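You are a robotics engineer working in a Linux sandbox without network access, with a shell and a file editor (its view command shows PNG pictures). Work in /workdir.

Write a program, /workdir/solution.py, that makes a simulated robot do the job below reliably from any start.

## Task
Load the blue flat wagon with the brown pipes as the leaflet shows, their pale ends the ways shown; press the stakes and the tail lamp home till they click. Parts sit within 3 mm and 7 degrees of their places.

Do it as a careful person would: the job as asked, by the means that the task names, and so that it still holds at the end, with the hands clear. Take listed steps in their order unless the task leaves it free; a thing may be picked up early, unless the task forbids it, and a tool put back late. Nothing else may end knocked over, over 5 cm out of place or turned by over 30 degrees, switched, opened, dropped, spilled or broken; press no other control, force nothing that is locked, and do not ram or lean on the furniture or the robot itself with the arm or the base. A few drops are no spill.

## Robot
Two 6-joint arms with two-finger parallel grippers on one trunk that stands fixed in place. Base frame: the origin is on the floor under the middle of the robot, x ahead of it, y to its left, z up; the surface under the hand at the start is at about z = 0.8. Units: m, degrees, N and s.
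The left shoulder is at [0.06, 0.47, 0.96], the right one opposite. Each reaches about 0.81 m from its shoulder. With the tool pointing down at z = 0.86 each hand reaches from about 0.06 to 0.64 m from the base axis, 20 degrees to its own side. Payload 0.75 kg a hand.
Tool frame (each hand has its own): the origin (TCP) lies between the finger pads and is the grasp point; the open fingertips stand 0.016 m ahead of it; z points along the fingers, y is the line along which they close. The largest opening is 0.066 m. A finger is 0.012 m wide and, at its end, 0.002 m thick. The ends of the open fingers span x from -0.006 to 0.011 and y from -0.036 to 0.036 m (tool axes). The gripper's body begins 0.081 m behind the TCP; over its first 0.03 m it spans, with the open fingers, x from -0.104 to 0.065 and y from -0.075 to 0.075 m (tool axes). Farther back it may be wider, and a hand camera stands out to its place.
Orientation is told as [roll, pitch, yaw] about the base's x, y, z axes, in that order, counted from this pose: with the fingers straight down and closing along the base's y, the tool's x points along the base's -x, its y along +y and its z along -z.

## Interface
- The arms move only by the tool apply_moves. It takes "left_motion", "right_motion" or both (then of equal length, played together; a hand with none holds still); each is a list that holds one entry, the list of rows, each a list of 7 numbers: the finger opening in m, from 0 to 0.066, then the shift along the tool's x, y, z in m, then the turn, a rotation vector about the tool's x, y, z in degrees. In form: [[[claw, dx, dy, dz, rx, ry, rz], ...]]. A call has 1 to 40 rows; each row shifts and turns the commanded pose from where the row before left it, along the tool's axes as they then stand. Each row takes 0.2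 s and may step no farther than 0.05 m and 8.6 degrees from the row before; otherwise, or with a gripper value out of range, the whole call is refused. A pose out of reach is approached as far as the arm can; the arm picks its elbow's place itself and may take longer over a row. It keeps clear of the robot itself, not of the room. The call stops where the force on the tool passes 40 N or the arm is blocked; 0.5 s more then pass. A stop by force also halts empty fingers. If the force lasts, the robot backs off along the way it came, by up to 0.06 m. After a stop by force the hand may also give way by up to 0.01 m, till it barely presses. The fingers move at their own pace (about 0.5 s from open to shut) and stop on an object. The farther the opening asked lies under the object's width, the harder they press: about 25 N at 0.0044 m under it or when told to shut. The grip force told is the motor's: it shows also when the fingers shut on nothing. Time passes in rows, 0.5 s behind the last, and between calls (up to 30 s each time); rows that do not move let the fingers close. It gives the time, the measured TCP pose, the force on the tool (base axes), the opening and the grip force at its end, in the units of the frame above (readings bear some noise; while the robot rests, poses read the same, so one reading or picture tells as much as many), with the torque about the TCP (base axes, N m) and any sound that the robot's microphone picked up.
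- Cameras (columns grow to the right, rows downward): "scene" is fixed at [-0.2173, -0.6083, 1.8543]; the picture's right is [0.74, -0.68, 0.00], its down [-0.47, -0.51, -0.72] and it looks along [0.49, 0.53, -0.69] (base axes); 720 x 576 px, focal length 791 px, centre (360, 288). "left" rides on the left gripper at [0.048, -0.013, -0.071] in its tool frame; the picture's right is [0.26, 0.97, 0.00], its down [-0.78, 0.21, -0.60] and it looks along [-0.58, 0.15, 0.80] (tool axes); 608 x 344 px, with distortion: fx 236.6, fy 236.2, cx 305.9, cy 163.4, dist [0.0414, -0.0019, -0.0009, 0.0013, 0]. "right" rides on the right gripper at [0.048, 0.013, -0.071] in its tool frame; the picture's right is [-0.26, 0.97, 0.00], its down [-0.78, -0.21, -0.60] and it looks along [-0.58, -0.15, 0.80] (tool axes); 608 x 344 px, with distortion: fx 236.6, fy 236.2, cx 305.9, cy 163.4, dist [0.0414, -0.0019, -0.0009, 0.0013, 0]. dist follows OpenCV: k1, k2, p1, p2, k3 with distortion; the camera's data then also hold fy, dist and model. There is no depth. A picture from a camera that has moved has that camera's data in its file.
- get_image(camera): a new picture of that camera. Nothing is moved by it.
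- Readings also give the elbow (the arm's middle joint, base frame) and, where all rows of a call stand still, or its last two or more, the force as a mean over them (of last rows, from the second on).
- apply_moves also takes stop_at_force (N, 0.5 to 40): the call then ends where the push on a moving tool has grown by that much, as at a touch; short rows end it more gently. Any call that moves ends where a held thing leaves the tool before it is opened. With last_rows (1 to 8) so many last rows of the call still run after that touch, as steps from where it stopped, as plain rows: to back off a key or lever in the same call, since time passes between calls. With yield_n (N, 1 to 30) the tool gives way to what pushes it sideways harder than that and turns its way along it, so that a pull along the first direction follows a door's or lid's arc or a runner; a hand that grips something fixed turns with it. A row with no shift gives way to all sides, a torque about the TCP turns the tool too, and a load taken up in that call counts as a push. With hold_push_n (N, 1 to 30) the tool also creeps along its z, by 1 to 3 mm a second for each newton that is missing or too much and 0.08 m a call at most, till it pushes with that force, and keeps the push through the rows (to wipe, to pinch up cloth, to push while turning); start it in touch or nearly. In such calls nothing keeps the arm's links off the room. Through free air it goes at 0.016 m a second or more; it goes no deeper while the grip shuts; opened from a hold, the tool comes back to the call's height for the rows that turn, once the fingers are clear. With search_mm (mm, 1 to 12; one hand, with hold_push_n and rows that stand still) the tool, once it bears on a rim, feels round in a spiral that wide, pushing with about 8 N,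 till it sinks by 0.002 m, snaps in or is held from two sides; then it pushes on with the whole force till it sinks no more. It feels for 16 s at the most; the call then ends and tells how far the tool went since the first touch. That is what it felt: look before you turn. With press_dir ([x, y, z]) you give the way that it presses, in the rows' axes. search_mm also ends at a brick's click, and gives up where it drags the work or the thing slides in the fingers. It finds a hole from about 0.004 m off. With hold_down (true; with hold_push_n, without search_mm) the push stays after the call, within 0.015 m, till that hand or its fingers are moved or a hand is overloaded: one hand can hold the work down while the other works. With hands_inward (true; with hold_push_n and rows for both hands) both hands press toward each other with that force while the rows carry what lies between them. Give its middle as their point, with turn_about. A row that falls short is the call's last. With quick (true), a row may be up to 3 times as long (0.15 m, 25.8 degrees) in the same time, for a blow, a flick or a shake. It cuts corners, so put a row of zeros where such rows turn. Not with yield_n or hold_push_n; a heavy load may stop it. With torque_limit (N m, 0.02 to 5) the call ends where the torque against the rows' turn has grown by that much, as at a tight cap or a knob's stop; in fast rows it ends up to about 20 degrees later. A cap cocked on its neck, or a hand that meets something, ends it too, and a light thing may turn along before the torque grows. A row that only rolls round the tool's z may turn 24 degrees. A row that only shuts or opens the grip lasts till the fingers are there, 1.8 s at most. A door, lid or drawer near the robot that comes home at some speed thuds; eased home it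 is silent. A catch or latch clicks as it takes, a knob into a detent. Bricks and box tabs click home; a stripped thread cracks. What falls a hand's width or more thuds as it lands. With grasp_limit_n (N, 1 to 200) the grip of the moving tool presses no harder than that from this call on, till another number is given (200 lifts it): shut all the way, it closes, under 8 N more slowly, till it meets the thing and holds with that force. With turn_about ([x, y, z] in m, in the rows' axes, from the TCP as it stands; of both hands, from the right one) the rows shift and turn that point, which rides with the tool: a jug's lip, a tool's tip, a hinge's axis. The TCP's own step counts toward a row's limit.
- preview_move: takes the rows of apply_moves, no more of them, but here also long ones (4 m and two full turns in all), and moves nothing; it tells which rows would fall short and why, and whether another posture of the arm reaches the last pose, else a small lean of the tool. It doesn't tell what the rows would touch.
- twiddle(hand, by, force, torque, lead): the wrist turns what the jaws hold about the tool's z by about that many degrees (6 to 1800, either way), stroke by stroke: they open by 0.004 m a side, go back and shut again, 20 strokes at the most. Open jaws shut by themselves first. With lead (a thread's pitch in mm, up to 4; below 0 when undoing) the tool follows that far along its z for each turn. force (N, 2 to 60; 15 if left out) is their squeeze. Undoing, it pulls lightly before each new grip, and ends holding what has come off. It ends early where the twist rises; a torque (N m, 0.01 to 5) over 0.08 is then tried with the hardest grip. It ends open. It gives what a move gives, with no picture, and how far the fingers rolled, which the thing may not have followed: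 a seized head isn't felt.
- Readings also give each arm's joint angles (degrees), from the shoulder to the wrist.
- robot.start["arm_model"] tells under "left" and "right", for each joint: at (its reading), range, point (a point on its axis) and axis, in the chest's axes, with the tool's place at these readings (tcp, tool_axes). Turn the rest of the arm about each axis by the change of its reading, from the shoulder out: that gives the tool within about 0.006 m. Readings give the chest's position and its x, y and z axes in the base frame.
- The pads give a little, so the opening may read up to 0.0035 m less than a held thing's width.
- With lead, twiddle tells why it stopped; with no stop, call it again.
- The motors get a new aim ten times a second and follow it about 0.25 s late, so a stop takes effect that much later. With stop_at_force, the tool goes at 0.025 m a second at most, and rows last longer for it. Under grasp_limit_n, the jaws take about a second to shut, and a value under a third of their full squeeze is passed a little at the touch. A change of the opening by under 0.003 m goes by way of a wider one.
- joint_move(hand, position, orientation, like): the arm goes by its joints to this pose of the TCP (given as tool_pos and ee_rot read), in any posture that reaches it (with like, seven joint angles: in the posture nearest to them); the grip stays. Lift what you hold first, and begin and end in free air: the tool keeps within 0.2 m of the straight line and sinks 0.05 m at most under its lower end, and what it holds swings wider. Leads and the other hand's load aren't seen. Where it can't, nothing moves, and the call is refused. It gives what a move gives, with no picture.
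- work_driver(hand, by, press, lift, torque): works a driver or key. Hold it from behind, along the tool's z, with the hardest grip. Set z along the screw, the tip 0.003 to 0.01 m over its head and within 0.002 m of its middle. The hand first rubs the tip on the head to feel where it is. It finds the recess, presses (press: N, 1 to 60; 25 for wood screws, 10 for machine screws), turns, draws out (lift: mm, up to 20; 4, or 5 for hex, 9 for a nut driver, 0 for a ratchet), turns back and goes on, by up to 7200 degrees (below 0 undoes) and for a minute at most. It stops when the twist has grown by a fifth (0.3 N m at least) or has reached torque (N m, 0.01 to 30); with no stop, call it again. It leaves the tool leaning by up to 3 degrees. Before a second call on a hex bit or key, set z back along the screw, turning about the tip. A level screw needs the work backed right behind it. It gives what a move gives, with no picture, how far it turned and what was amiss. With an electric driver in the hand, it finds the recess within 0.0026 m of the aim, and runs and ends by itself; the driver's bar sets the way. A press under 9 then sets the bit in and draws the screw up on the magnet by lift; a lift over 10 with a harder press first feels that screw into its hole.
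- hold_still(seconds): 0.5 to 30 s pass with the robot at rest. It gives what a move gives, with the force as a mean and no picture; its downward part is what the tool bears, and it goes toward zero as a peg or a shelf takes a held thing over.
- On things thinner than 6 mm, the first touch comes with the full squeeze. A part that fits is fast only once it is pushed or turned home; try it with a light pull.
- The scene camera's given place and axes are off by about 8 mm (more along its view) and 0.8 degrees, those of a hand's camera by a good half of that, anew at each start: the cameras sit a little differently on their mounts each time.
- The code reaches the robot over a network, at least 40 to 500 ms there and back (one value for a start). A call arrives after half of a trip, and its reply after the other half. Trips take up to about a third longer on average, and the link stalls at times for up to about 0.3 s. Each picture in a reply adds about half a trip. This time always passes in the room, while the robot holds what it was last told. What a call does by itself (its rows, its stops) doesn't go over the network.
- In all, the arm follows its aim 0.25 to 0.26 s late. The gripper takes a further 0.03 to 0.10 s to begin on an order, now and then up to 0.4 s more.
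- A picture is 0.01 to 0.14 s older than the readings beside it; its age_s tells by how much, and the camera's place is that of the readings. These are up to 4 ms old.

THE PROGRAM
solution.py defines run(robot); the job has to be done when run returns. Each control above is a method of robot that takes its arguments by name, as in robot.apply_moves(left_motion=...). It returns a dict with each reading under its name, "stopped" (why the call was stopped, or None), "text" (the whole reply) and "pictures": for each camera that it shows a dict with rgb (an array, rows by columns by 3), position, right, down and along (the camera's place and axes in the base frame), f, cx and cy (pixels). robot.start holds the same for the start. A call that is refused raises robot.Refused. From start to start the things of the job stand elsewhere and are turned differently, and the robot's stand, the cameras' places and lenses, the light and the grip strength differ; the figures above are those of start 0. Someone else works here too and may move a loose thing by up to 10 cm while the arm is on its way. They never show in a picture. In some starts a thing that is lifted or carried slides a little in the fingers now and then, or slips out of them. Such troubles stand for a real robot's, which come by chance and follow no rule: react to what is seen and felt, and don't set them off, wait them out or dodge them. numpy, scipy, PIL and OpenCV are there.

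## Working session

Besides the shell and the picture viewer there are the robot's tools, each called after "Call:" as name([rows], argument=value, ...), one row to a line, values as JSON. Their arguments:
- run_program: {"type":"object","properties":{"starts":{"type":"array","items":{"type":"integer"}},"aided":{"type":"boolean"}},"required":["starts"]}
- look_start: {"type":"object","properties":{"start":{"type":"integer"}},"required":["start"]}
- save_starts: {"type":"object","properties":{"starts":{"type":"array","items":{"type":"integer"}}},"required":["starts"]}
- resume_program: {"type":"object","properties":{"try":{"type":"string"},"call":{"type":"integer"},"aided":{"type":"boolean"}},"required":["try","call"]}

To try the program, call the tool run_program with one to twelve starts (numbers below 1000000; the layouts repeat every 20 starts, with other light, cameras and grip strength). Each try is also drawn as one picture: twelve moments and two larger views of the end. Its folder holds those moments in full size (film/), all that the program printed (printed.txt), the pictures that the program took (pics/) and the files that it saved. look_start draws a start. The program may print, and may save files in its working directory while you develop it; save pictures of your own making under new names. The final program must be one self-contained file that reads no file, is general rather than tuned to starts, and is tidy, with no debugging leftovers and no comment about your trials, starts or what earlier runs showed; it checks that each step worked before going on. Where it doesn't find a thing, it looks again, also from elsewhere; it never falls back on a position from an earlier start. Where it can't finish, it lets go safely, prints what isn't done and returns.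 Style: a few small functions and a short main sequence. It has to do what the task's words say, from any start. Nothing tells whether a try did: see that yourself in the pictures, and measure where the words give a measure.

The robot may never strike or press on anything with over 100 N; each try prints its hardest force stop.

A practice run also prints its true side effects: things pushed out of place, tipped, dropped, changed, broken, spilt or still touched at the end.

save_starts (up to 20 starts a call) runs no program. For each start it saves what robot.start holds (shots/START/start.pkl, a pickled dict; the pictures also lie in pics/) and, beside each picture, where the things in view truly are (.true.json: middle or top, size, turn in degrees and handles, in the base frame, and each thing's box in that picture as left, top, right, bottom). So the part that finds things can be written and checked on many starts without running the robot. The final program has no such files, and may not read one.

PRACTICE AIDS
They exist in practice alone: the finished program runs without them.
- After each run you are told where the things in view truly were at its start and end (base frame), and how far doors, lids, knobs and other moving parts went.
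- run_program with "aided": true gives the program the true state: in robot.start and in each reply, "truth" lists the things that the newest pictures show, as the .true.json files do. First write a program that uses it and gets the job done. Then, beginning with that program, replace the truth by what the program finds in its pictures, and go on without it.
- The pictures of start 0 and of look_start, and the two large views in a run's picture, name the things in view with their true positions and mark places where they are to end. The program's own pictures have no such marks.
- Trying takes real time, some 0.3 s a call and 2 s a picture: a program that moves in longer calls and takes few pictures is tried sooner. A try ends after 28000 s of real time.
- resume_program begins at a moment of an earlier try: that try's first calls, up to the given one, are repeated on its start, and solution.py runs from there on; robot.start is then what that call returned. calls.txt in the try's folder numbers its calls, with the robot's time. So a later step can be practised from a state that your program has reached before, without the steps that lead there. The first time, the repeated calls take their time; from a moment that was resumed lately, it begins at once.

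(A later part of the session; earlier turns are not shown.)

```bash
cd /workdir; ls src; wc -l src/*; cat build.sh; grep -n "1.4 + 0.2" -r src; grep -n "def tow_away" -A70 src/h_plan.py
```

```text
a_geometry.py
b_vision.py
c_arm.py
d_scene.py
e_parts.py
f_motion.py
g_bench.py
h_plan.py
i_handle.py
j_main.py
x_dev.py
   122 src/a_geometry.py
   179 src/b_vision.py
   263 src/c_arm.py
    84 src/d_scene.py
   325 src/e_parts.py
   163 src/f_motion.py
    73 src/g_bench.py
   316 src/h_plan.py
   361 src/i_handle.py
   178 src/j_main.py
    32 src/x_dev.py
  2096 total
#!/bin/bash
# build.sh [experiment]: dev build; build.sh final: strips DBG lines
cd /workdir/src
if [ "$1" = final ]; then cat [a-w]_*.py | grep -v '# DBG$' > ../solution.py; else cat [a-w]_*.py x_dev.py $1 > ../solution.py; fi
python -m py_compile ../solution.py && wc -l ../solution.py
237:def tow_away(bench, part, solids):
238-    """The best move that slides a saddle or a pipe over the board to where it is easier to pinch."""
239-    if part.kind not in (PIPE, SADDLE) or part.roll() > TIPPED or part.pose[2, 3] > 14:
240-        return None
241-    lengths, turn = ((9, 18, 32, 50), 30) if part.kind is SADDLE else ((26, 34, 50), 180)
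242-    ways = (spin("z", np.arange(0, 360, turn)) @ part.pose)[:, :2, 0]
243-    steps = [shift(*length * way) for length in lengths for way in ways]
244-    least, best = pinch_effort(bench, part, solids) + AWKWARD / 3 * any(arm.failed_holds for arm in bench.arms), None
245-    for arm in bench.arms:
246-        costs, tools = hooks(arm, part, solids)
247-        for step in steps if (costs < AWKWARD).any() else ():
248-            spot, totals = Part(part.kind, step @ part.pose), costs + tow_costs(arm, part, tools, step, solids)
249-            if can_slide(part, spot, solids) and totals.min() < min(least, AWKWARD):
250-                total, hold = totals.min() + pinch_effort(bench, spot, solids), inv(tools[totals.argmin()]) @ part.pose
251-                if total < least:
252-                    least, best = total, Move(total + AWKWARD / 3, arm, part, hold, part.pose, spot, NEARLY_SHUT, TOWED)
253-                    note("tow", arm.name, least, totals.min(), least - totals.min(), step[:2, 3])  # DBG
254-    return best
255-
256-
257-def tipping(part, spot):
258-    """How a part is put on a spot: a saddle on its side or back goes on its edge, to fall a quarter turn."""
259-    if part.roll() < TIPPED:
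260-        return [spot]
261-    roll, rise = (43, 3) if part.roll() < 135 else (125, 3.5)
262-    return [Part(SADDLE, shift(z=rise) @ spot.pose @ spin("x", way * roll)) for way in (-1, 1)]
263-
264-
265-def least_effort(bench, part, solids):
266-    return min(costs.min() for costs, _ in reaches(bench.arms, part, solids))
267-
268-
269-def plan(bench, parts, home, coming=()):
270-    """The first move of the cheapest way to bring one of the parts home, by a layover if need be.
271-
272-    `coming` are the parts that will be on the wagon by the time this one goes there.
273-    """
274-    arms, kind, extra = bench.arms, home.kind, solids_of(coming)
275-    at_home = reaches(arms, home, bench.solids(parts[0] if len(parts) == 1 else None) + extra)
276-    if kind is LAMP:  # the left hand would have to lean close over the pipes
277-        at_home[0][0][:] += AWKWARD
278-    moves = [best_move(arms, part, reaches(arms, part, bench.solids(part) + extra), home, at_home) for part in parts]
279-    best = min(moves, key=lambda move: move.cost)
280-    least = best.cost
281-    if least > AWKWARD:
282-        at_parts = [reaches(arms, part, bench.solids(part)) for part in parts]
283-        solids = bench.solids(parts[0] if len(parts) == 1 else None)
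284-        spots = layovers(min(parts, key=Part.is_standing), solids + bench.clutter, 8 if kind in (PIPE, SADDLE) else 16)
285-        if kind is PIPE and home.pose[0, 3] > 0 and not coming:
286-            spots.append(Part(kind, shift(x=-2 * home.pose[0, 3]) @ home.pose))
287-        for spot in spots:
288-            at_spot = reaches(arms, spot, solids)
289-            second = best_move(arms, spot, reaches(arms, spot, solids + extra) if coming else at_spot, home, at_home)
290-            for part, at_part in zip(parts, at_parts):
291-                first = best_move(arms, part, at_part, spot, at_spot)
292-                if first.cost + second.cost + 3 < least:
293-                    least, best = first.cost + second.cost + 3, first
294-    for part in parts if least > 2 * AWKWARD else ():
295-        ways_out = [dig_out(bench, part, bench.solids(part), extra)]
296-        if not ways_out[0] or ways_out[0].cost > 0.75 * AWKWARD:
297-            ways_out.append(tow_away(bench, part, bench.solids(part)))
298-        for move in filter(None, ways_out):
299-            if move.cost + AWKWARD / 3 < least:
300-                least, best = move.cost + AWKWARD / 3, move
301-    note("plan", kind.name, best.arm.name, best.manner, least, best.target is home, (inv(best.hold) @ PADS)[:3, 3], best.source[:3, 3], best.target.pose[:3, 3], inv(best.hold)[:3, 1])  # DBG
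302-    if least >= OUT_OF_REACH:
303-        raise Setback(f"no {kind.name} can be brought to its place")
304-    return best
305-
306-
307-def leaflet():
```

```bash
cd /workdir; cat src/a_geometry.py src/b_vision.py | grep -v '# DBG$'
```

```text
"""Loads the pipe wagon as its leaflet shows.

Lengths are in mm and angles in degrees. Poses are 4x4 matrices in the wagon's frame: the origin
is on the loading board under the wagon's middle, y runs along the wagon away from its lamp pin,
z is up. Each arm finds its own place and joint errors in that frame by looking at the wagon.
"""
import contextlib
import copy
import itertools
from dataclasses import dataclass

import cv2
import numpy as np
from scipy.ndimage import gaussian_filter1d
from scipy.spatial.transform import Rotation


class Setback(Exception):
    """A step did not work out."""


def report(setback):
    print(f"Setback: {setback}.")


# ---------------------------------------------------------------- poses and solids

X, Y, Z = np.eye(3)


def shift(x=0.0, y=0.0, z=0.0):
    place = np.stack(np.broadcast_arrays(x, y, z), -1)
    pose = np.tile(np.eye(4), place.shape[:-1] + (1, 1))
    pose[..., :3, 3] = place
    return pose


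def spin(axis, angle):
    angle = np.radians(angle)
    i, j = {"x": (1, 2), "y": (2, 0), "z": (0, 1)}[axis]
    pose = np.tile(np.eye(4), np.shape(angle) + (1, 1))
    pose[..., i, i] = pose[..., j, j] = np.cos(angle)
    pose[..., j, i], pose[..., i, j] = np.sin(angle), -np.sin(angle)
    return pose


def twist(step):
    """The pose for a shift followed by a rotation vector."""
    step = np.array(step, float)
    pose = shift(step[..., 0], step[..., 1], step[..., 2])
    pose[..., :3, :3] = Rotation.from_rotvec(step[..., 3:], degrees=True).as_matrix()
    return pose


def untwist(pose):
    turn = Rotation.from_matrix(pose[..., :3, :3].copy()).as_rotvec(degrees=True)
    return np.concatenate([pose[..., :3, 3], turn], -1)


def inv(pose):
    return np.linalg.inv(pose)


def norm(vector):
    return np.linalg.norm(vector, axis=-1)


def unit(vector):
    return vector / (norm(vector)[..., None] + 1e-12)


def moved(pose, points):
    return points @ np.swapaxes(pose[..., :3, :3], -1, -2) + pose[..., None, :3, 3]


def combinations(*values):
    """One flat array for each argument; together they run through all combinations."""
    return [grid.ravel().astype(float) for grid in np.meshgrid(*values, indexing="ij")]


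class Solid:
    """A box, or a cylinder about its z axis."""

    def __init__(self, pose, half, is_round=False):
        self.pose, self.half, self.is_round = pose, np.array(half, float), is_round
        self.extent = np.abs(pose[:3, :3]) @ self.half

    def at(self, pose):
        return Solid(pose @ self.pose, self.half, self.is_round)

    def distance(self, points):
        local = np.abs((points - self.pose[:3, 3]) @ self.pose[:3, :3])
        if self.is_round:
            over = np.stack([norm(local[..., :2]), local[..., 2]], -1) - self.half[1:]
        else:
            over = local - self.half
        return norm(np.maximum(over, 0)) + np.minimum(over.max(-1), 0)


def box(*spans):
    spans = np.array(spans, float)
    return Solid(shift(*spans.mean(1)), np.abs(spans[:, 1] - spans[:, 0]) / 2)


def post(x, y, radius, low, high):
    return Solid(shift(x, y, (low + high) / 2), [radius, radius, (high - low) / 2], True)


def distance(points, solids, limit=40.0):
    """How far each point is from the nearest solid, up to a limit."""
    flat = points.reshape(-1, 3)
    result = np.full(len(flat), limit)
    x, y, z = np.ascontiguousarray(flat.T)
    for solid in solids:
        (cx, cy, cz), (rx, ry, rz) = solid.pose[:3, 3], solid.extent + limit
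        near = np.flatnonzero((abs(z - cz) < rz) & (abs(y - cy) < ry) & (abs(x - cx) < rx))
        if len(near):
            result[near] = np.minimum(result[near], solid.distance(flat[near]))
    return result.reshape(points.shape[:-1])


# ---------------------------------------------------------------- fitting outlines to pictures

# How an edge shows: weights on the relative rise of red, green and blue towards the inside of
# the thing, and whether it is a thin dark line instead of a step.
BLUE = (-2, 0, 2, 0)
RED = (1.4, -1.4, 0, 0)
YELLOW = (0.4, 0.9, -1.3, 0)
BROWN = (2.6, -2, -0.6, 0)
WOOD = (2.2, 0.6, -1.5, 0)
PALE = (-2, 2.2, 0.2, 0)
LIGHT = (0.3, 1.2, 0, 0)
DARK = (-0.67, -0.67, -0.67, 0)
SEAM = (2.8, 2.8, 2.8, 1)
COARSE = (5, 4, 3, 2, 2, 1.5, 1.2, 1, 0.8, 0.8)
FINE = (2, 1.5, 1.2, 1, 0.8, 0.8)
OVEREXPOSED = np.log(246 + 12)


def edge(points, along, inward, look):
    columns = (points, along, inward, look)
    return np.hstack([np.broadcast_to(c, (len(points), np.shape(c)[-1])) for c in columns])


def line(start, end, inward, look, count):
    start, end = np.array(start, float), np.array(end, float)
    points = start + (np.arange(count)[:, None] + 0.5) / count * (end - start)
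    return edge(points, unit(end - start), inward, look)


def circle(centre, radius, look, count=20):
    out = spin("z", np.arange(count) * 360 / count)[:, :3, 0]
    return edge(centre + radius * out, np.cross(Z, out), -out, look)


class View:
    """A hand camera's picture, with the camera's pose and the pixels the fingers leave free."""

    def __init__(self, picture, q, width):
        self.lens = {key: picture[key] for key in ("f", "fy", "cx", "cy", "dist")}
        self.rgb, self.q, self.width = picture["rgb"], q, width
        self.free = np.ones(self.rgb.shape[:2], np.float32)
        self.pose = np.eye(4)

    def logarithm(self):
        return np.log(cv2.GaussianBlur(self.rgb.astype(np.float32), (0, 0), 0.5) + 12)

    def project(self, points):
        local = (points - self.pose[:3, 3]) @ self.pose[:3, :3]
        depth = np.maximum(local[..., 2], 1.0)
        x, y = local[..., 0] / depth, local[..., 1] / depth
        k1, k2, p1, p2, _ = self.lens["dist"]
        square = np.minimum(x * x + y * y, 4)
        scale = 1 + k1 * square + k2 * square ** 2
        u = x * scale + 2 * p1 * x * y + p2 * (square + 2 * x * x)
        v = y * scale + 2 * p2 * x * y + p1 * (square + 2 * y * y)
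        return np.stack([self.lens["cx"] + self.lens["f"] * u,
                         self.lens["cy"] + self.lens["fy"] * v], -1)

    def sees(self, points, solids=()):
        """Which points are in the picture and hidden neither by the fingers nor by solids."""
        seen = sample(self.free, self.project(points), cv2.BORDER_CONSTANT) > 0.99
        if solids and seen.any():
            to_eye = self.pose[:3, 3] - points[seen]
            steps = np.r_[1.5, 3:100:3, 100:300:8]
            steps = np.minimum(steps, norm(to_eye)[:, None])[..., None]
            rays = points[seen][:, None] + steps * unit(to_eye)[:, None]
            seen[seen] = distance(rays, solids, 1.0).min(1) > -0.7
        return seen


def sample(image, pixels, border=cv2.BORDER_REPLICATE):
    flat = np.clip(pixels.reshape(-1, 2), -1e4, 1e4).astype(np.float32)
    grid = np.pad(flat, ((0, 512 - len(flat) % 512), (0, 0))).reshape(-1, 512, 2)
    values = cv2.remap(image, grid, None, cv2.INTER_LINEAR, borderMode=border)
    return values.reshape(-1, *image.shape[2:])[:len(flat)].reshape(pixels.shape[:-1] + image.shape[2:])


def trace(view, edges, pose):
    """Edge points in the picture: pixels, pixels per mm of shift, and the ways along and inward."""
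    points = moved(pose, edges[:, :3])
    pixels = view.project(points)
    slope = np.stack([view.project(points + 0.01 * axis) - pixels for axis in pose[:3, :3].T], -1) * 100
    along = unit(np.einsum("nij,nj->ni", slope, edges[:, 3:6]))
    across = along[:, ::-1] * (-1, 1)
    return pixels, slope, along, across * np.sign(np.einsum("ni,nij,nj->n", across, slope, edges[:, 6:9]))[:, None]


def match(view, edges, pose, blur, thinning):
    """For each edge point: how far off the picture shows it, how clearly, and its derivatives."""
    pixels, slope, along, across = trace(view, edges, pose)
    offsets = np.arange(-int(3 * blur) - 4, int(3 * blur) + 4.1, 0.5)
    is_step = 1 - edges[:, 12:]
    path = pixels[:, None] + (offsets + thinning * is_step)[..., None] * across[:, None]
    colours = np.mean([sample(view.rgb, path + k * along[:, None]) for k in (-1.2, 0, 1.2)], 0) + 12
    rise = np.where(is_step[..., None], 6 * gaussian_filter1d(colours, 1.5, 1, order=1),
                    11 * gaussian_filter1d(colours, 1.7, 1, order=2))
    level = gaussian_filter1d(colours, 1.5, 1)
    contrast = 2 * rise[:, 5:-5] / (level[:, :-10] + level[:, 10:])
    response = np.maximum(np.einsum("nmc,nc->nm", contrast, edges[:, 9:12]), 0)
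    before, here, after = response[:, :-2], response[:, 1:-1], response[:, 2:]
    is_peak = (here >= before) & (here > after)
    peaks = offsets[6:-6] + is_peak * 0.25 * (before - after) / np.minimum(before + after - 2 * here, -1e-9)
    votes = is_peak * np.minimum(here, 0.7) ** 2 * np.exp(-0.5 * (peaks / blur) ** 2)
    total = votes.sum(1)
    pull = np.einsum("ni,nij->nj", across, slope)
    jacobian = np.hstack([pull, np.radians(np.cross(edges[:, :3], pull)), is_step])
    return (votes * peaks).sum(1) / (total + 1e-9), total / (total + 0.15), jacobian


class Fit:
    """Moves outlines onto pictures, from a guess that may be off by `spread` in its own axes.

    Blur makes things look a little fatter or thinner than they are; that is fitted too.
    """

    def __init__(self, sights, guess, spread, blurs=COARSE, start=None):
        prior = np.diag(1 / np.square([*spread, 0.4]))
        sights = [(view, edges) for view, edges in sights if len(edges)]
        self.pose = guess if start is None else start
        self.support, self.share, self.thinning, information = 0.0, 0.0, 0.0, 0.0
        for blur in blurs if sights else ():
            matches = [match(view, edges, self.pose, blur, self.thinning) for view, edges in sights]
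            error, weight, jacobian = map(np.concatenate, zip(*matches))
            trust = weight / (1 + len(weight) / 25) / min(blur, 1) ** 2 * 4
            information = jacobian.T @ (jacobian * trust[:, None])
            drift = np.r_[untwist(inv(guess) @ self.pose), self.thinning]
            step = np.linalg.solve(information + prior, jacobian.T @ (trust * error) - prior @ drift)
            self.pose, self.thinning = self.pose @ twist(step[:6]), np.clip(self.thinning + step[6], -1.2, 1.2)
            self.support, self.share = weight.sum(), weight.mean()
        self.covariance = np.linalg.inv(information + prior)[:6, :6]
        # Edges that show count for a pose, those that fail to show count against it.
        self.merit = self.support - 0.3 * sum(len(edges) for _, edges in sights)


class ColourMap:
    """How much each pixel of a view looks like each material, and how far its ray goes."""

    def __init__(self, view, tint, solids):
        self.view = view
        colour = view.logarithm()
        red, yellow = np.moveaxis(-np.diff(colour) - tint, -1, 0)
        maps = {"yellow": np.clip((yellow - red - 0.18) / 0.2, 0, 1),
                "red": np.clip((red - yellow - 0.33) / 0.2, 0, 1)}
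        maps["brown"] = np.clip((red - 0.7 * yellow - 0.06) / 0.08, 0, 1) * (1 - maps["red"])
        is_bleached = (colour[..., 0] > OVEREXPOSED) & (yellow < 0.5)  # wood then loses its red and looks yellow
        red = np.where(is_bleached, np.maximum(red, 0.6 * yellow), red)
        others = maps["brown"] + maps["red"] + maps["yellow"] * ~is_bleached
        maps["wood"] = np.clip((red + yellow - 0.08) / 0.15, 0, 1) * np.clip(1 - others, 0, 1)
        self.maps = {name: cv2.GaussianBlur(np.uint8(255 * image), (0, 0), 1) for name, image in maps.items()}
        lens, (rows, columns) = view.lens, view.free.shape
        matrix = np.array([(lens["f"], 0, lens["cx"]), (0, lens["fy"], lens["cy"]), (0, 0, 1)])
        pixels = np.stack(np.meshgrid(np.arange(1.5, columns, 4), np.arange(1.5, rows, 4)), -1)
        flat = cv2.undistortPoints(pixels.reshape(-1, 1, 2), matrix, np.array(lens["dist"]))[:, 0]
        rays, depth = unit(np.c_[flat, np.ones(len(flat))]) @ view.pose[:3, :3].T, np.zeros(len(flat))
        for _ in range(24):
            depth += distance(view.pose[:3, 3] + depth[:, None] * rays, solids, 50.0)
        self.depth = view.free * cv2.resize(depth.reshape(pixels.shape[:2]).astype(np.float32), (columns, rows))

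    def clearness(self, points, pixels):
        span = norm(points - self.view.pose[:3, 3])
        return (span < sample(self.depth, pixels) * 1.02) * np.minimum(200 / span, 1.2) ** 3

    def erase(self, centres, radii):
        depths = (centres - self.view.pose[:3, 3]) @ self.view.pose[:3, 2]
        sizes = self.view.lens["f"] * (radii + 1.5) / np.maximum(depths, 50)
        for pixel, size in zip(np.clip(self.view.project(centres), -3e3, 3e3), sizes):
            for image in self.maps.values():
                cv2.circle(image, np.int32(pixel).tolist(), int(size) + 1, 0, -1)


def evidence(maps, colour, points):
    """How much points have a colour in the pictures that show them."""
    total, weights = 0.0, 0.06
    for colours in maps:
        pixels = colours.view.project(points)
        weight = colours.clearness(points, pixels)
        total, weights = total + weight * sample(colours.maps[colour], pixels) / 255, weights + weight
    return total / weights
```

```bash
cd /workdir; cat src/c_arm.py src/d_scene.py | grep -v '# DBG$'
```

```text
# ---------------------------------------------------------------- the arms

UPPER_ARM, FOREARM, HAND = np.array([59.55, 0, 300]), 300.0, 199.7
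JOINT_LOW = np.array([-170, -95, 24, -170, 7, -172])
JOINT_HIGH = np.array([80, 68, 148, 170, 122, 172])
WIDE_OPEN, FULL_SQUEEZE = 66.0, 200
# A finger's section by its z in the tool frame: z, its two ends in x, its inner and outer face.
FINGER = np.array([(-62, -24, 32, 4, 24), (-30, -17, 22, 4, 19.5), (-12, -11, 14.5, 2.5, 14.1),
                   (16, -1.1, 8.4, 0, 2.3)])


def links(side, q):
    """The poses of elbow, wrist and tool, from the shoulder."""
    q = np.moveaxis(q, -1, 0)
    elbow = spin("z", side * q[0]) @ spin("y", q[1]) @ shift(*UPPER_ARM) @ spin("y", q[2] - 90)
    wrist = elbow @ shift(x=FOREARM) @ spin("x", side * q[3]) @ spin("y", q[4])
    return elbow, wrist, wrist @ spin("x", side * q[5]) @ spin("y", 90) @ shift(z=HAND)


def joints(side, tool):
    """The joint angles that come nearest to a tool pose given from the shoulder."""
    x, y, z = np.moveaxis(tool[..., :3, 3] - HAND * tool[..., :3, 2], -1, 0)
    span, upper = np.sqrt(x * x + y * y + z * z), norm(UPPER_ARM)
    crank, heading = np.degrees(np.arctan2(UPPER_ARM[0], UPPER_ARM[2])), np.degrees(np.arctan2(y, x))
    lift = np.arccos(np.clip((upper ** 2 + span ** 2 - FOREARM ** 2) / (2 * upper * span), -1, 1))
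    bend = np.arccos(np.clip((span ** 2 - upper ** 2 - FOREARM ** 2) / (2 * upper * FOREARM), -1, 1))
    lean, bend = np.degrees(np.arctan2(np.hypot(x, y), z) - lift) - crank, np.degrees(bend) + crank
    m = spin("y", 90 - lean - bend) @ spin("z", -heading) @ tool @ spin("y", -90)
    wrist = np.degrees([side * np.arctan2(m[..., 1, 0], -m[..., 2, 0]),
                        np.arccos(np.clip(m[..., 0, 0], -1, 1)),
                        side * np.arctan2(m[..., 0, 1], m[..., 0, 2])])
    return np.stack([side * heading, lean, bend, *wrist], -1)


def finger_section(z):
    return [np.interp(z, FINGER[:, 0], column) for column in FINGER.T[1:]]


def finger_outline(width):
    edges = []
    for s in (-1, 1):
        y = s * width / 2
        edges += [line((8.42, y + s * 2.3, 16), (14.15, y + s * 14.11, -12), -X, DARK, 24),
                  line((7.5, y, 16), (0, y, 16), s * Y, DARK, 10),
                  line((-1.12, y, 16), (-15.45, y + s * 3.77, -25), X, DARK, 30)]
    return np.vstack(edges)


def hand_balls(side):
    """Balls that fill the shut hand: x, y, z, radius, and which way each goes as the hand opens."""
    balls = []
    for z in (15, 13, 10.5, 7, 2, -4, -11, -19, -28, -38, -49, -60):
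        low, high, inner, outer = finger_section(z)
        r = (outer - inner) / 2
        for x in np.linspace(low + 0.8 * r, high - 0.8 * r, 3):
            balls += [(x, s * (inner + r), z, r, s) for s in (-1, 1)]
    balls += [(x, y, -92, 22, 0) for x in (-12, 16) for y in np.linspace(-60, 60, 6)]
    balls += [(55, 13 * side, -77, 17, 0), (45, 13 * side, -100, 20, 0)]
    balls += [(x, 0, z, 28, 0) for x in (-82, -55) for z in (-108, -128)]
    balls += [(0, 0, z, 39, 0) for z in (-130, -160, -190)]
    return np.array(balls)


class Joints:
    """Learns how far each joint rests from its aim, by its load and the way it last moved."""

    def __init__(self):
        self.gain = np.array([(0, 0, 0.33, 0), (2.6, 0, 0.35, 1.1), (3.4, 0, 0.4, 1.1),
                              (6, 0, 0.25, 2), (6, 0, 0.25, 2), (0, 0, 0.3, 0)])
        self.doubt = np.array([np.diag(np.square([s, 0.2, 0.12, s / 2])) for s in (0, 1, 1, 6, 6, 0)])

    @staticmethod
    def terms(side, q, way):
        elbow, wrist, tool = links(side, q[..., None, :] + np.vstack([np.zeros(6), 0.01 * np.eye(6)]))
        height = 0.3 * elbow[..., 2, 3] + 0.4 * wrist[..., 2, 3] + 0.3 * tool[..., 2, 3]
        load = np.degrees(height[..., :1] - height[..., 1:]) / 10
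        return np.stack([load, np.ones_like(load), -way + 0 * load, -way * abs(load)], -1)

    def lag(self, side, q, way):
        return (self.terms(side, q, way) * self.gain).sum(-1)

    def learn(self, side, q, way, lag):
        for j, terms in enumerate(self.terms(side, q, way)):
            doubt = self.doubt[j] + np.diag(np.square([0, 0.02, 0.015, 0]))
            gain = doubt @ terms / (terms @ doubt @ terms + 0.2 ** 2)
            if way[j]:
                self.gain[j] += gain * np.clip(lag[j] - terms @ self.gain[j], -1, 1)
                self.doubt[j] = doubt - np.outer(gain, terms @ doubt)


class Arm:
    """One arm with its camera, and what it has learnt about its own errors."""

    def __init__(self, robot, name):
        self.robot, self.name, self.side = robot, name, -1 if name == "left" else 1
        start = robot.start
        self.shoulder = np.round(1000 * np.array(start["chest position"])) + (60, -470 * self.side, 0)
        self.aim, self.command, self.has_clicked = None, None, False
        self.opening, self.squeeze = WIDE_OPEN, FULL_SQUEEZE
        self.read(start)
        self.soft, self.balls, self.sightings = Joints(), hand_balls(self.side), []
        self.given_mount = inv(links(self.side, self.q)[2]) @ self.told_camera(start["pictures"][name])
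        self.mount = self.given_mount
        # The shoulder's place, the offsets of the joints and a small twist of the hand.
        self.errors = np.r_[self.shoulder - (0, 0, BOARD_HEIGHT), np.zeros(12)]
        # What it holds, posed in the tool frame: as last seen, as it is expected to sit, and as
        # it would sit if the pads had not turned it.
        self.load, self.hold, self.unturned = None, None, None
        self.failed_holds = []
        self.tint, self.last_view = None, None

    def read(self, reply):
        turn = Rotation.from_euler("xyz", reply[self.name + "_ee_rot"], degrees=True).as_matrix()
        tool = shift(*(1000 * np.array(reply[self.name + "_tool_pos"]) - self.shoulder))
        tool[:3, :3] = turn * (-1, 1, -1)
        self.q = joints(self.side, tool)
        self.width, self.posture = 1000 * reply[self.name + "_width"], reply[self.name + "_joint angles"]
        self.has_clicked |= any(sound in str(reply.get("heard")) for sound in ("snap", "click"))

    def told_camera(self, picture):
        pose = shift(*(1000 * np.array(picture["position"]) - self.shoulder))
        axes = np.array([picture["right"], picture["down"], picture["along"]]).T
        pose[:3, :3] = Rotation.from_matrix(axes).as_matrix()
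        return pose

    def tool(self, q=None, errors=None):
        q, errors = self.q if q is None else q, self.errors if errors is None else errors
        return shift(*errors[:3]) @ links(self.side, q + errors[3:9])[2] @ twist(errors[9:])

    def solve(self, tool, reserve=0.0):
        """The joint readings that put the tool at a pose; NaN where the arm cannot."""
        q = joints(self.side, shift(*-self.errors[:3]) @ tool @ inv(twist(self.errors[9:])))
        q = q - self.errors[3:9]
        return np.where(((q > JOINT_LOW + reserve) & (q < JOINT_HIGH - reserve)).all(-1, keepdims=True), q, np.nan)

    def body(self, q, opening):
        """Centres and radii of balls that fill hand and arm."""
        elbow = links(self.side, q + self.errors[3:9])[0]
        hand = moved(self.tool(q), self.balls[:, :3] + np.multiply.outer(opening / 2, self.balls[:, 4:] * Y))
        forearm = moved(elbow, np.outer(np.linspace(0, FOREARM, 7), X))
        upper = elbow[..., None, :3, 3] * np.linspace(0.3, 0.85, 4)[:, None]
        limbs = np.concatenate([forearm, upper], -2) + self.errors[:3]
        return np.concatenate([hand, limbs], -2), np.r_[self.balls[:, 3], np.full(11, 42)]

    def load_balls(self):
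        return np.vstack([part.balls() for part in (self.load, self.unturned) if part])

    def take_command(self):
        """Gives the arm an aim that is known exactly, where it stands."""
        self.aim = self.q - self.soft.lag(self.side, self.q, 0)
        self.command = pose = links(self.side, self.aim)[2]
        turn = Rotation.from_matrix(pose[:3, :3] * (-1, 1, -1)).as_euler("xyz", degrees=True)
        self.read(self.robot.joint_move(hand=self.name, orientation=turn.tolist(), like=list(self.posture),
                                        position=((pose[:3, 3] + self.shoulder) / 1000).tolist()))

    def send(self, aims, **options):
        """Plays joint aims as rows; what the robot's rounding takes from a row goes into the next."""
        rows = []
        for pose in links(self.side, aims)[2]:
            step = untwist(inv(self.command) @ pose)
            for left in range(int(max(norm(step[:3]) / 49, norm(step[3:]) / 8.5)) + 1, 0, -1):
                step = untwist(inv(self.command) @ pose) / left
                step = np.r_[step[:3].round(1), step[3:].round(3)]
                self.command = self.command @ twist(step)
                rows.append([self.opening / 1000, *(step[:3] / 1000), *step[3:]])
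        for first in range(0, len(rows), 40):
            motion = {self.name + "_motion": [np.array(rows[first:first + 40]).tolist()]}
            reply = self.robot.apply_moves(**motion, **options)
            self.read(reply)
            if reply["stopped"]:
                self.take_command()
                raise Setback(f"the {self.name} arm was stopped ({reply['stopped']})")
        self.aim = aims[-1]

    def grip(self, opening, squeeze=FULL_SQUEEZE):
        if (opening, squeeze) != (self.opening, self.squeeze):
            options = {"grasp_limit_n": squeeze} if squeeze != self.squeeze else {}
            self.opening, self.squeeze = opening, squeeze
            self.send(np.array([self.aim] * 3), **options)

    def follow(self, path, touching=False):
        """Moves along joint readings, one a row, aiming past the joints' sag and friction."""
        if np.isnan(path).any():
            raise Setback("the place is out of reach")
        ways, last, way = [], self.q, np.zeros(6)
        for q in path:
            moving = abs(q - last) > 0.03
            way, last = np.where(moving, np.sign(q - last), way), np.where(moving, q, last)
            ways.append(way)
        self.send(path - self.soft.lag(self.side, path, np.array(ways)))
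        if not touching:
            astray = abs(self.q - path[-1]).max()
            self.soft.learn(self.side, self.q, way, self.q - self.aim)
            if astray > 3:
                self.take_command()
            if astray > 7:
                raise Setback(f"the {self.name} arm did not get where it was sent")

    def look(self):
        picture = self.robot.get_image(camera=self.name)["pictures"][self.name]
        view = View(picture, joints(self.side, self.told_camera(picture) @ inv(self.given_mount)), self.width)
        self.locate(view)
        self.last_view = view
        return view

    def locate(self, view, fingers=(-1, 1)):
        """Gives a picture its pose and masks the fingers in it."""
        view.pose = self.mount
        view.free[:] = 0
        view.free[3:-3, 3:-3] = 1
        for s in fingers:
            for levels in ((16, -12), (-12, -30), (-30, -45)):
                corners = [(x, s * (view.width / 2 + y), z) for z in levels for section in [finger_section(z)]
                           for x in section[:2] for y in section[2:]]
                hull = cv2.convexHull(np.clip(view.project(np.array(corners)), -3e3, 3e3).astype(np.int32))
                cv2.fillConvexPoly(view.free, hull, 0)
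                cv2.polylines(view.free, [hull], True, 0, 6)
        view.pose = self.tool(view.q) @ self.mount

    def find_fingers(self, views):
        """Finds how the camera sits on the hand from the fingers, which stay dark in all pictures."""
        mean = np.mean([view.rgb for view in views], 0).astype(np.float32)
        view = View({**views[0].lens, "rgb": np.minimum(mean, 130) + 25}, None, WIDE_OPEN)
        view.pose = self.given_mount
        edges = finger_outline(WIDE_OPEN)
        light = cv2.GaussianBlur(np.minimum(mean.max(2), 110), (0, 0), 1)
        places = np.stack(combinations(*[np.arange(-20, 20.1, step) for step in (1, 1, 2)]), -1)
        pixels, inward = view.project(edges[::2, :3] + places[:, None]), trace(view, edges[::2], np.eye(4))[3]
        contrast = (sample(light, pixels - 3 * inward) - sample(light, pixels + 3 * inward)).mean(1)
        fit = max((Fit([(view, edges)], shift(*place), (5, 5, 5, 0.4, 0.4, 0.4))
                   for place in places[np.argsort(-contrast)[:8]]), key=lambda fit: fit.share)
        self.mount = inv(fit.pose) @ self.given_mount
        return fit.share > 0.62

    def calibrate(self, view, fit):
        """Adds a sighting of the wagon and fits the arm's errors to all sightings."""
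        floor = np.diag(np.square([0.25, 0.25, 0.25, 0.1, 0.1, 0.1]))
        whiten = np.linalg.cholesky(np.linalg.inv(fit.covariance + floor)).T
        self.sightings.append((view.q, inv(view.pose) @ fit.pose, whiten))
        q, wagon, whiten = map(np.array, zip(*self.sightings))
        usual = np.r_[self.errors[:2], self.shoulder[2] - BOARD_HEIGHT, np.zeros(12)]
        spread = np.r_[100, 100, 6, np.full(6, 2.5), np.full(3, 2.0), np.full(3, 0.5)]

        def misfit(errors):
            return np.einsum("nij,nj->ni", whiten, untwist(self.tool(q, errors) @ self.mount @ wagon))

        for round_ in range(6):
            now = misfit(self.errors)
            weight = 1 / np.sqrt(1 + (round_ > 1) * np.square(now).sum(1, keepdims=True) / 25)
            slopes = [(weight * (misfit(self.errors + 0.01 * e) - now)).ravel() * 100 for e in np.eye(15)]
            system = np.vstack([np.transpose(slopes), np.diag(1 / spread)])
            wanted = np.r_[-(weight * now).ravel(), (usual - self.errors) / spread]
            self.errors = self.errors + np.linalg.lstsq(system, wanted, rcond=None)[0]
        self.locate(view)


# ---------------------------------------------------------------- the wagon and its surroundings

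BOARD_HEIGHT = 814.0
DECK, SOCKET_TOP, STAKE_TOP = 51.4, 63.0, 132.0
SOCKETS = [(-38, -42), (38, -42), (38, 42), (-38, 42)]
PIN = (0, -99)
BOARD = ((-188, 99), (-314, 560))
CRADLES = [(-162 + 47 * number, -224) for number in range(6)]
LEAFLET = Solid(shift(-19, 342, 128) @ spin("y", 30) @ shift(x=2), (4, 213, 151))
WAGON = [box((-44.5, 44.5), (-111, 111), (36, DECK)), box((-36, 36), (-124, 124), (0, 46)),
         *[post(x, y, 7, DECK, SOCKET_TOP) for x, y in SOCKETS],
         *[box((-32, 32), (y - 6, y + 6), (DECK, 57)) for y in (-42, 42)],
         *[box((-7, 7), (y - 6, y + 6), (DECK, 63)) for y in (-42, 42)],
         post(*PIN, 2, DECK, 63)]
GROUND = [box((-230, 900), (-900, 900), (-100, 0)),
          *[box((x - 13, x + 13), (y + d - 4, y + d + 4), (0, 10)) for x, y in CRADLES for d in (-42, 42)]]
CHOCKS = [*[box((s * 44, s * 57), (-21, 21), (0, 48)) for s in (-1, 1)],
          *[box((-37, 37), (s * 124, s * 136), (0, 52)) for s in (-1, 1)]]
FIXTURES = [*GROUND, LEAFLET, box((10, 130), (135, 550), (0, 160)), *CHOCKS,
            post(121, -231, 9, 0, 205), box((110, 130), (-300, -215), (170, 205)),
            box((100, 128), (-240, -162), (0, 6)), box((108, 138), (-222, -156), (0, 66)),
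            box((-115, 5), (-480, -338), (0, 75)),
            box((160, 230), (-110, 150), (0, 110))]
GRID_STEP = 3.0
GRID = np.stack(np.meshgrid(np.arange(-186, 150, GRID_STEP), np.arange(-330, 560, GRID_STEP), 0), -1)[:, :, 0]
OPEN_GROUND = GRID[distance(GRID + 5 * Z, FIXTURES + WAGON) > 0]


def wagon_outline():
    edges = [circle((*PIN, 52.2), 8, RED)]
    for s in (-1, 1):
        for low, high in ((-105, -55), (-30, 30), (55, 105)):
            edges += [line((s * 41.4, low, DECK), (s * 41.4, high, DECK), s * X, BLUE, 12),
                      line((s * 44.5, low, DECK), (s * 44.5, high, DECK), -s * X, BLUE, 12)]
        edges += [line((-40, s * 108, DECK), (40, s * 108, DECK), s * Y, BLUE, 18),
                  line((-40, s * 111, DECK), (40, s * 111, DECK), -s * Y, BLUE, 18)]
    for x, y in SOCKETS:
        edges += [circle((x, y, SOCKET_TOP), 4.2, DARK), circle((x, y, SOCKET_TOP), 7.5, BLUE)]
    edges += [line((-40, y, DECK), (40, y, DECK), Y, SEAM, 12) for y in range(-100, 101, 10)
              if abs(y) != 40]
    return np.vstack(edges)


WAGON_OUTLINE = wagon_outline()


def fit_wagon(view, solids, spread, guess=np.eye(4), blurs=COARSE, stakes=()):
    points = moved(guess, WAGON_OUTLINE[:, :3])
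    steep = unit(view.pose[:3, 3] - points)[:, 2] > 0.25
    edges = [WAGON_OUTLINE[steep & view.sees(points, [solid.at(guess) for solid in solids])]]
    edges += [stake.edges(view, solids, np.eye(4))[0] for stake in stakes]
    return Fit([(view, np.vstack(edges))], guess, spread, blurs)


def search_wagon(view, centre, reach):
    """Fits the wagon, which may be anywhere within `reach` of a point."""
    colour = view.logarithm()
    colour -= np.median(colour[view.free > 0], 0)
    lit = view.free * (view.rgb.max(2) > 35)
    blue = cv2.GaussianBlur(np.clip((colour[..., 2] - colour[..., 0] - 0.15) / 0.3, 0, 1) * lit, (0, 0), 1.5)
    red = cv2.GaussianBlur(np.clip((colour[..., 0] - colour[..., 1] - 0.4) / 0.3, 0, 1) * lit, (0, 0), 1.5)
    frame = [(x, y, 59) for x in range(-40, 41, 10) for y in (-42, 42)]
    frame += [(x, y, DECK) for x in (-43, 43) for y in range(-100, 101, 25)]
    frame += [(x, y, DECK) for x in (-30, 0, 30) for y in (-110, 110)]
    planks = [(x, y, DECK) for x in (-25, 0, 25) for y in (-90, -65, -20, 0, 20, 65, 90)]
    span = np.arange(-reach, reach + 1, 6)
    x, y, z, yaw = combinations(centre[0] + span, centre[1] + span, (-20, 0, 20), np.arange(-12, 13, 4))
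    poses = shift(x, y, z) @ spin("z", yaw)
    poses = poses[sample(blue, view.project(moved(poses, np.array(frame[6:12])))).mean(1) > 0.15]
    if not len(poses):
        return None
    score = sum(weight * sample(image, view.project(moved(poses, np.array(points))), cv2.BORDER_CONSTANT).mean(1)
                for image, points, weight in ((blue, frame, 1), (blue, planks, -1), (red, [(*PIN, 53)], 0.15)))
    fits = []
    for guess in poses[np.argsort(-score)[:6]]:
        for tilt in ((0, 0), (5, 0), (-5, 0), (0, 5), (0, -5)):
            tilted = guess @ shift(z=DECK) @ twist((0, 0, 0, *tilt, 0)) @ shift(z=-DECK)
            fit = fit_wagon(view, (), (20, 20, 20, 5, 5, 5), tilted)
            fits.append(fit_wagon(view, (), (20, 20, 20, 5, 5, 5), fit.pose, FINE))
    best = max(fits, key=lambda fit: fit.support * fit.share)
    return best if best.support > 60 and best.share > 0.35 else None
```

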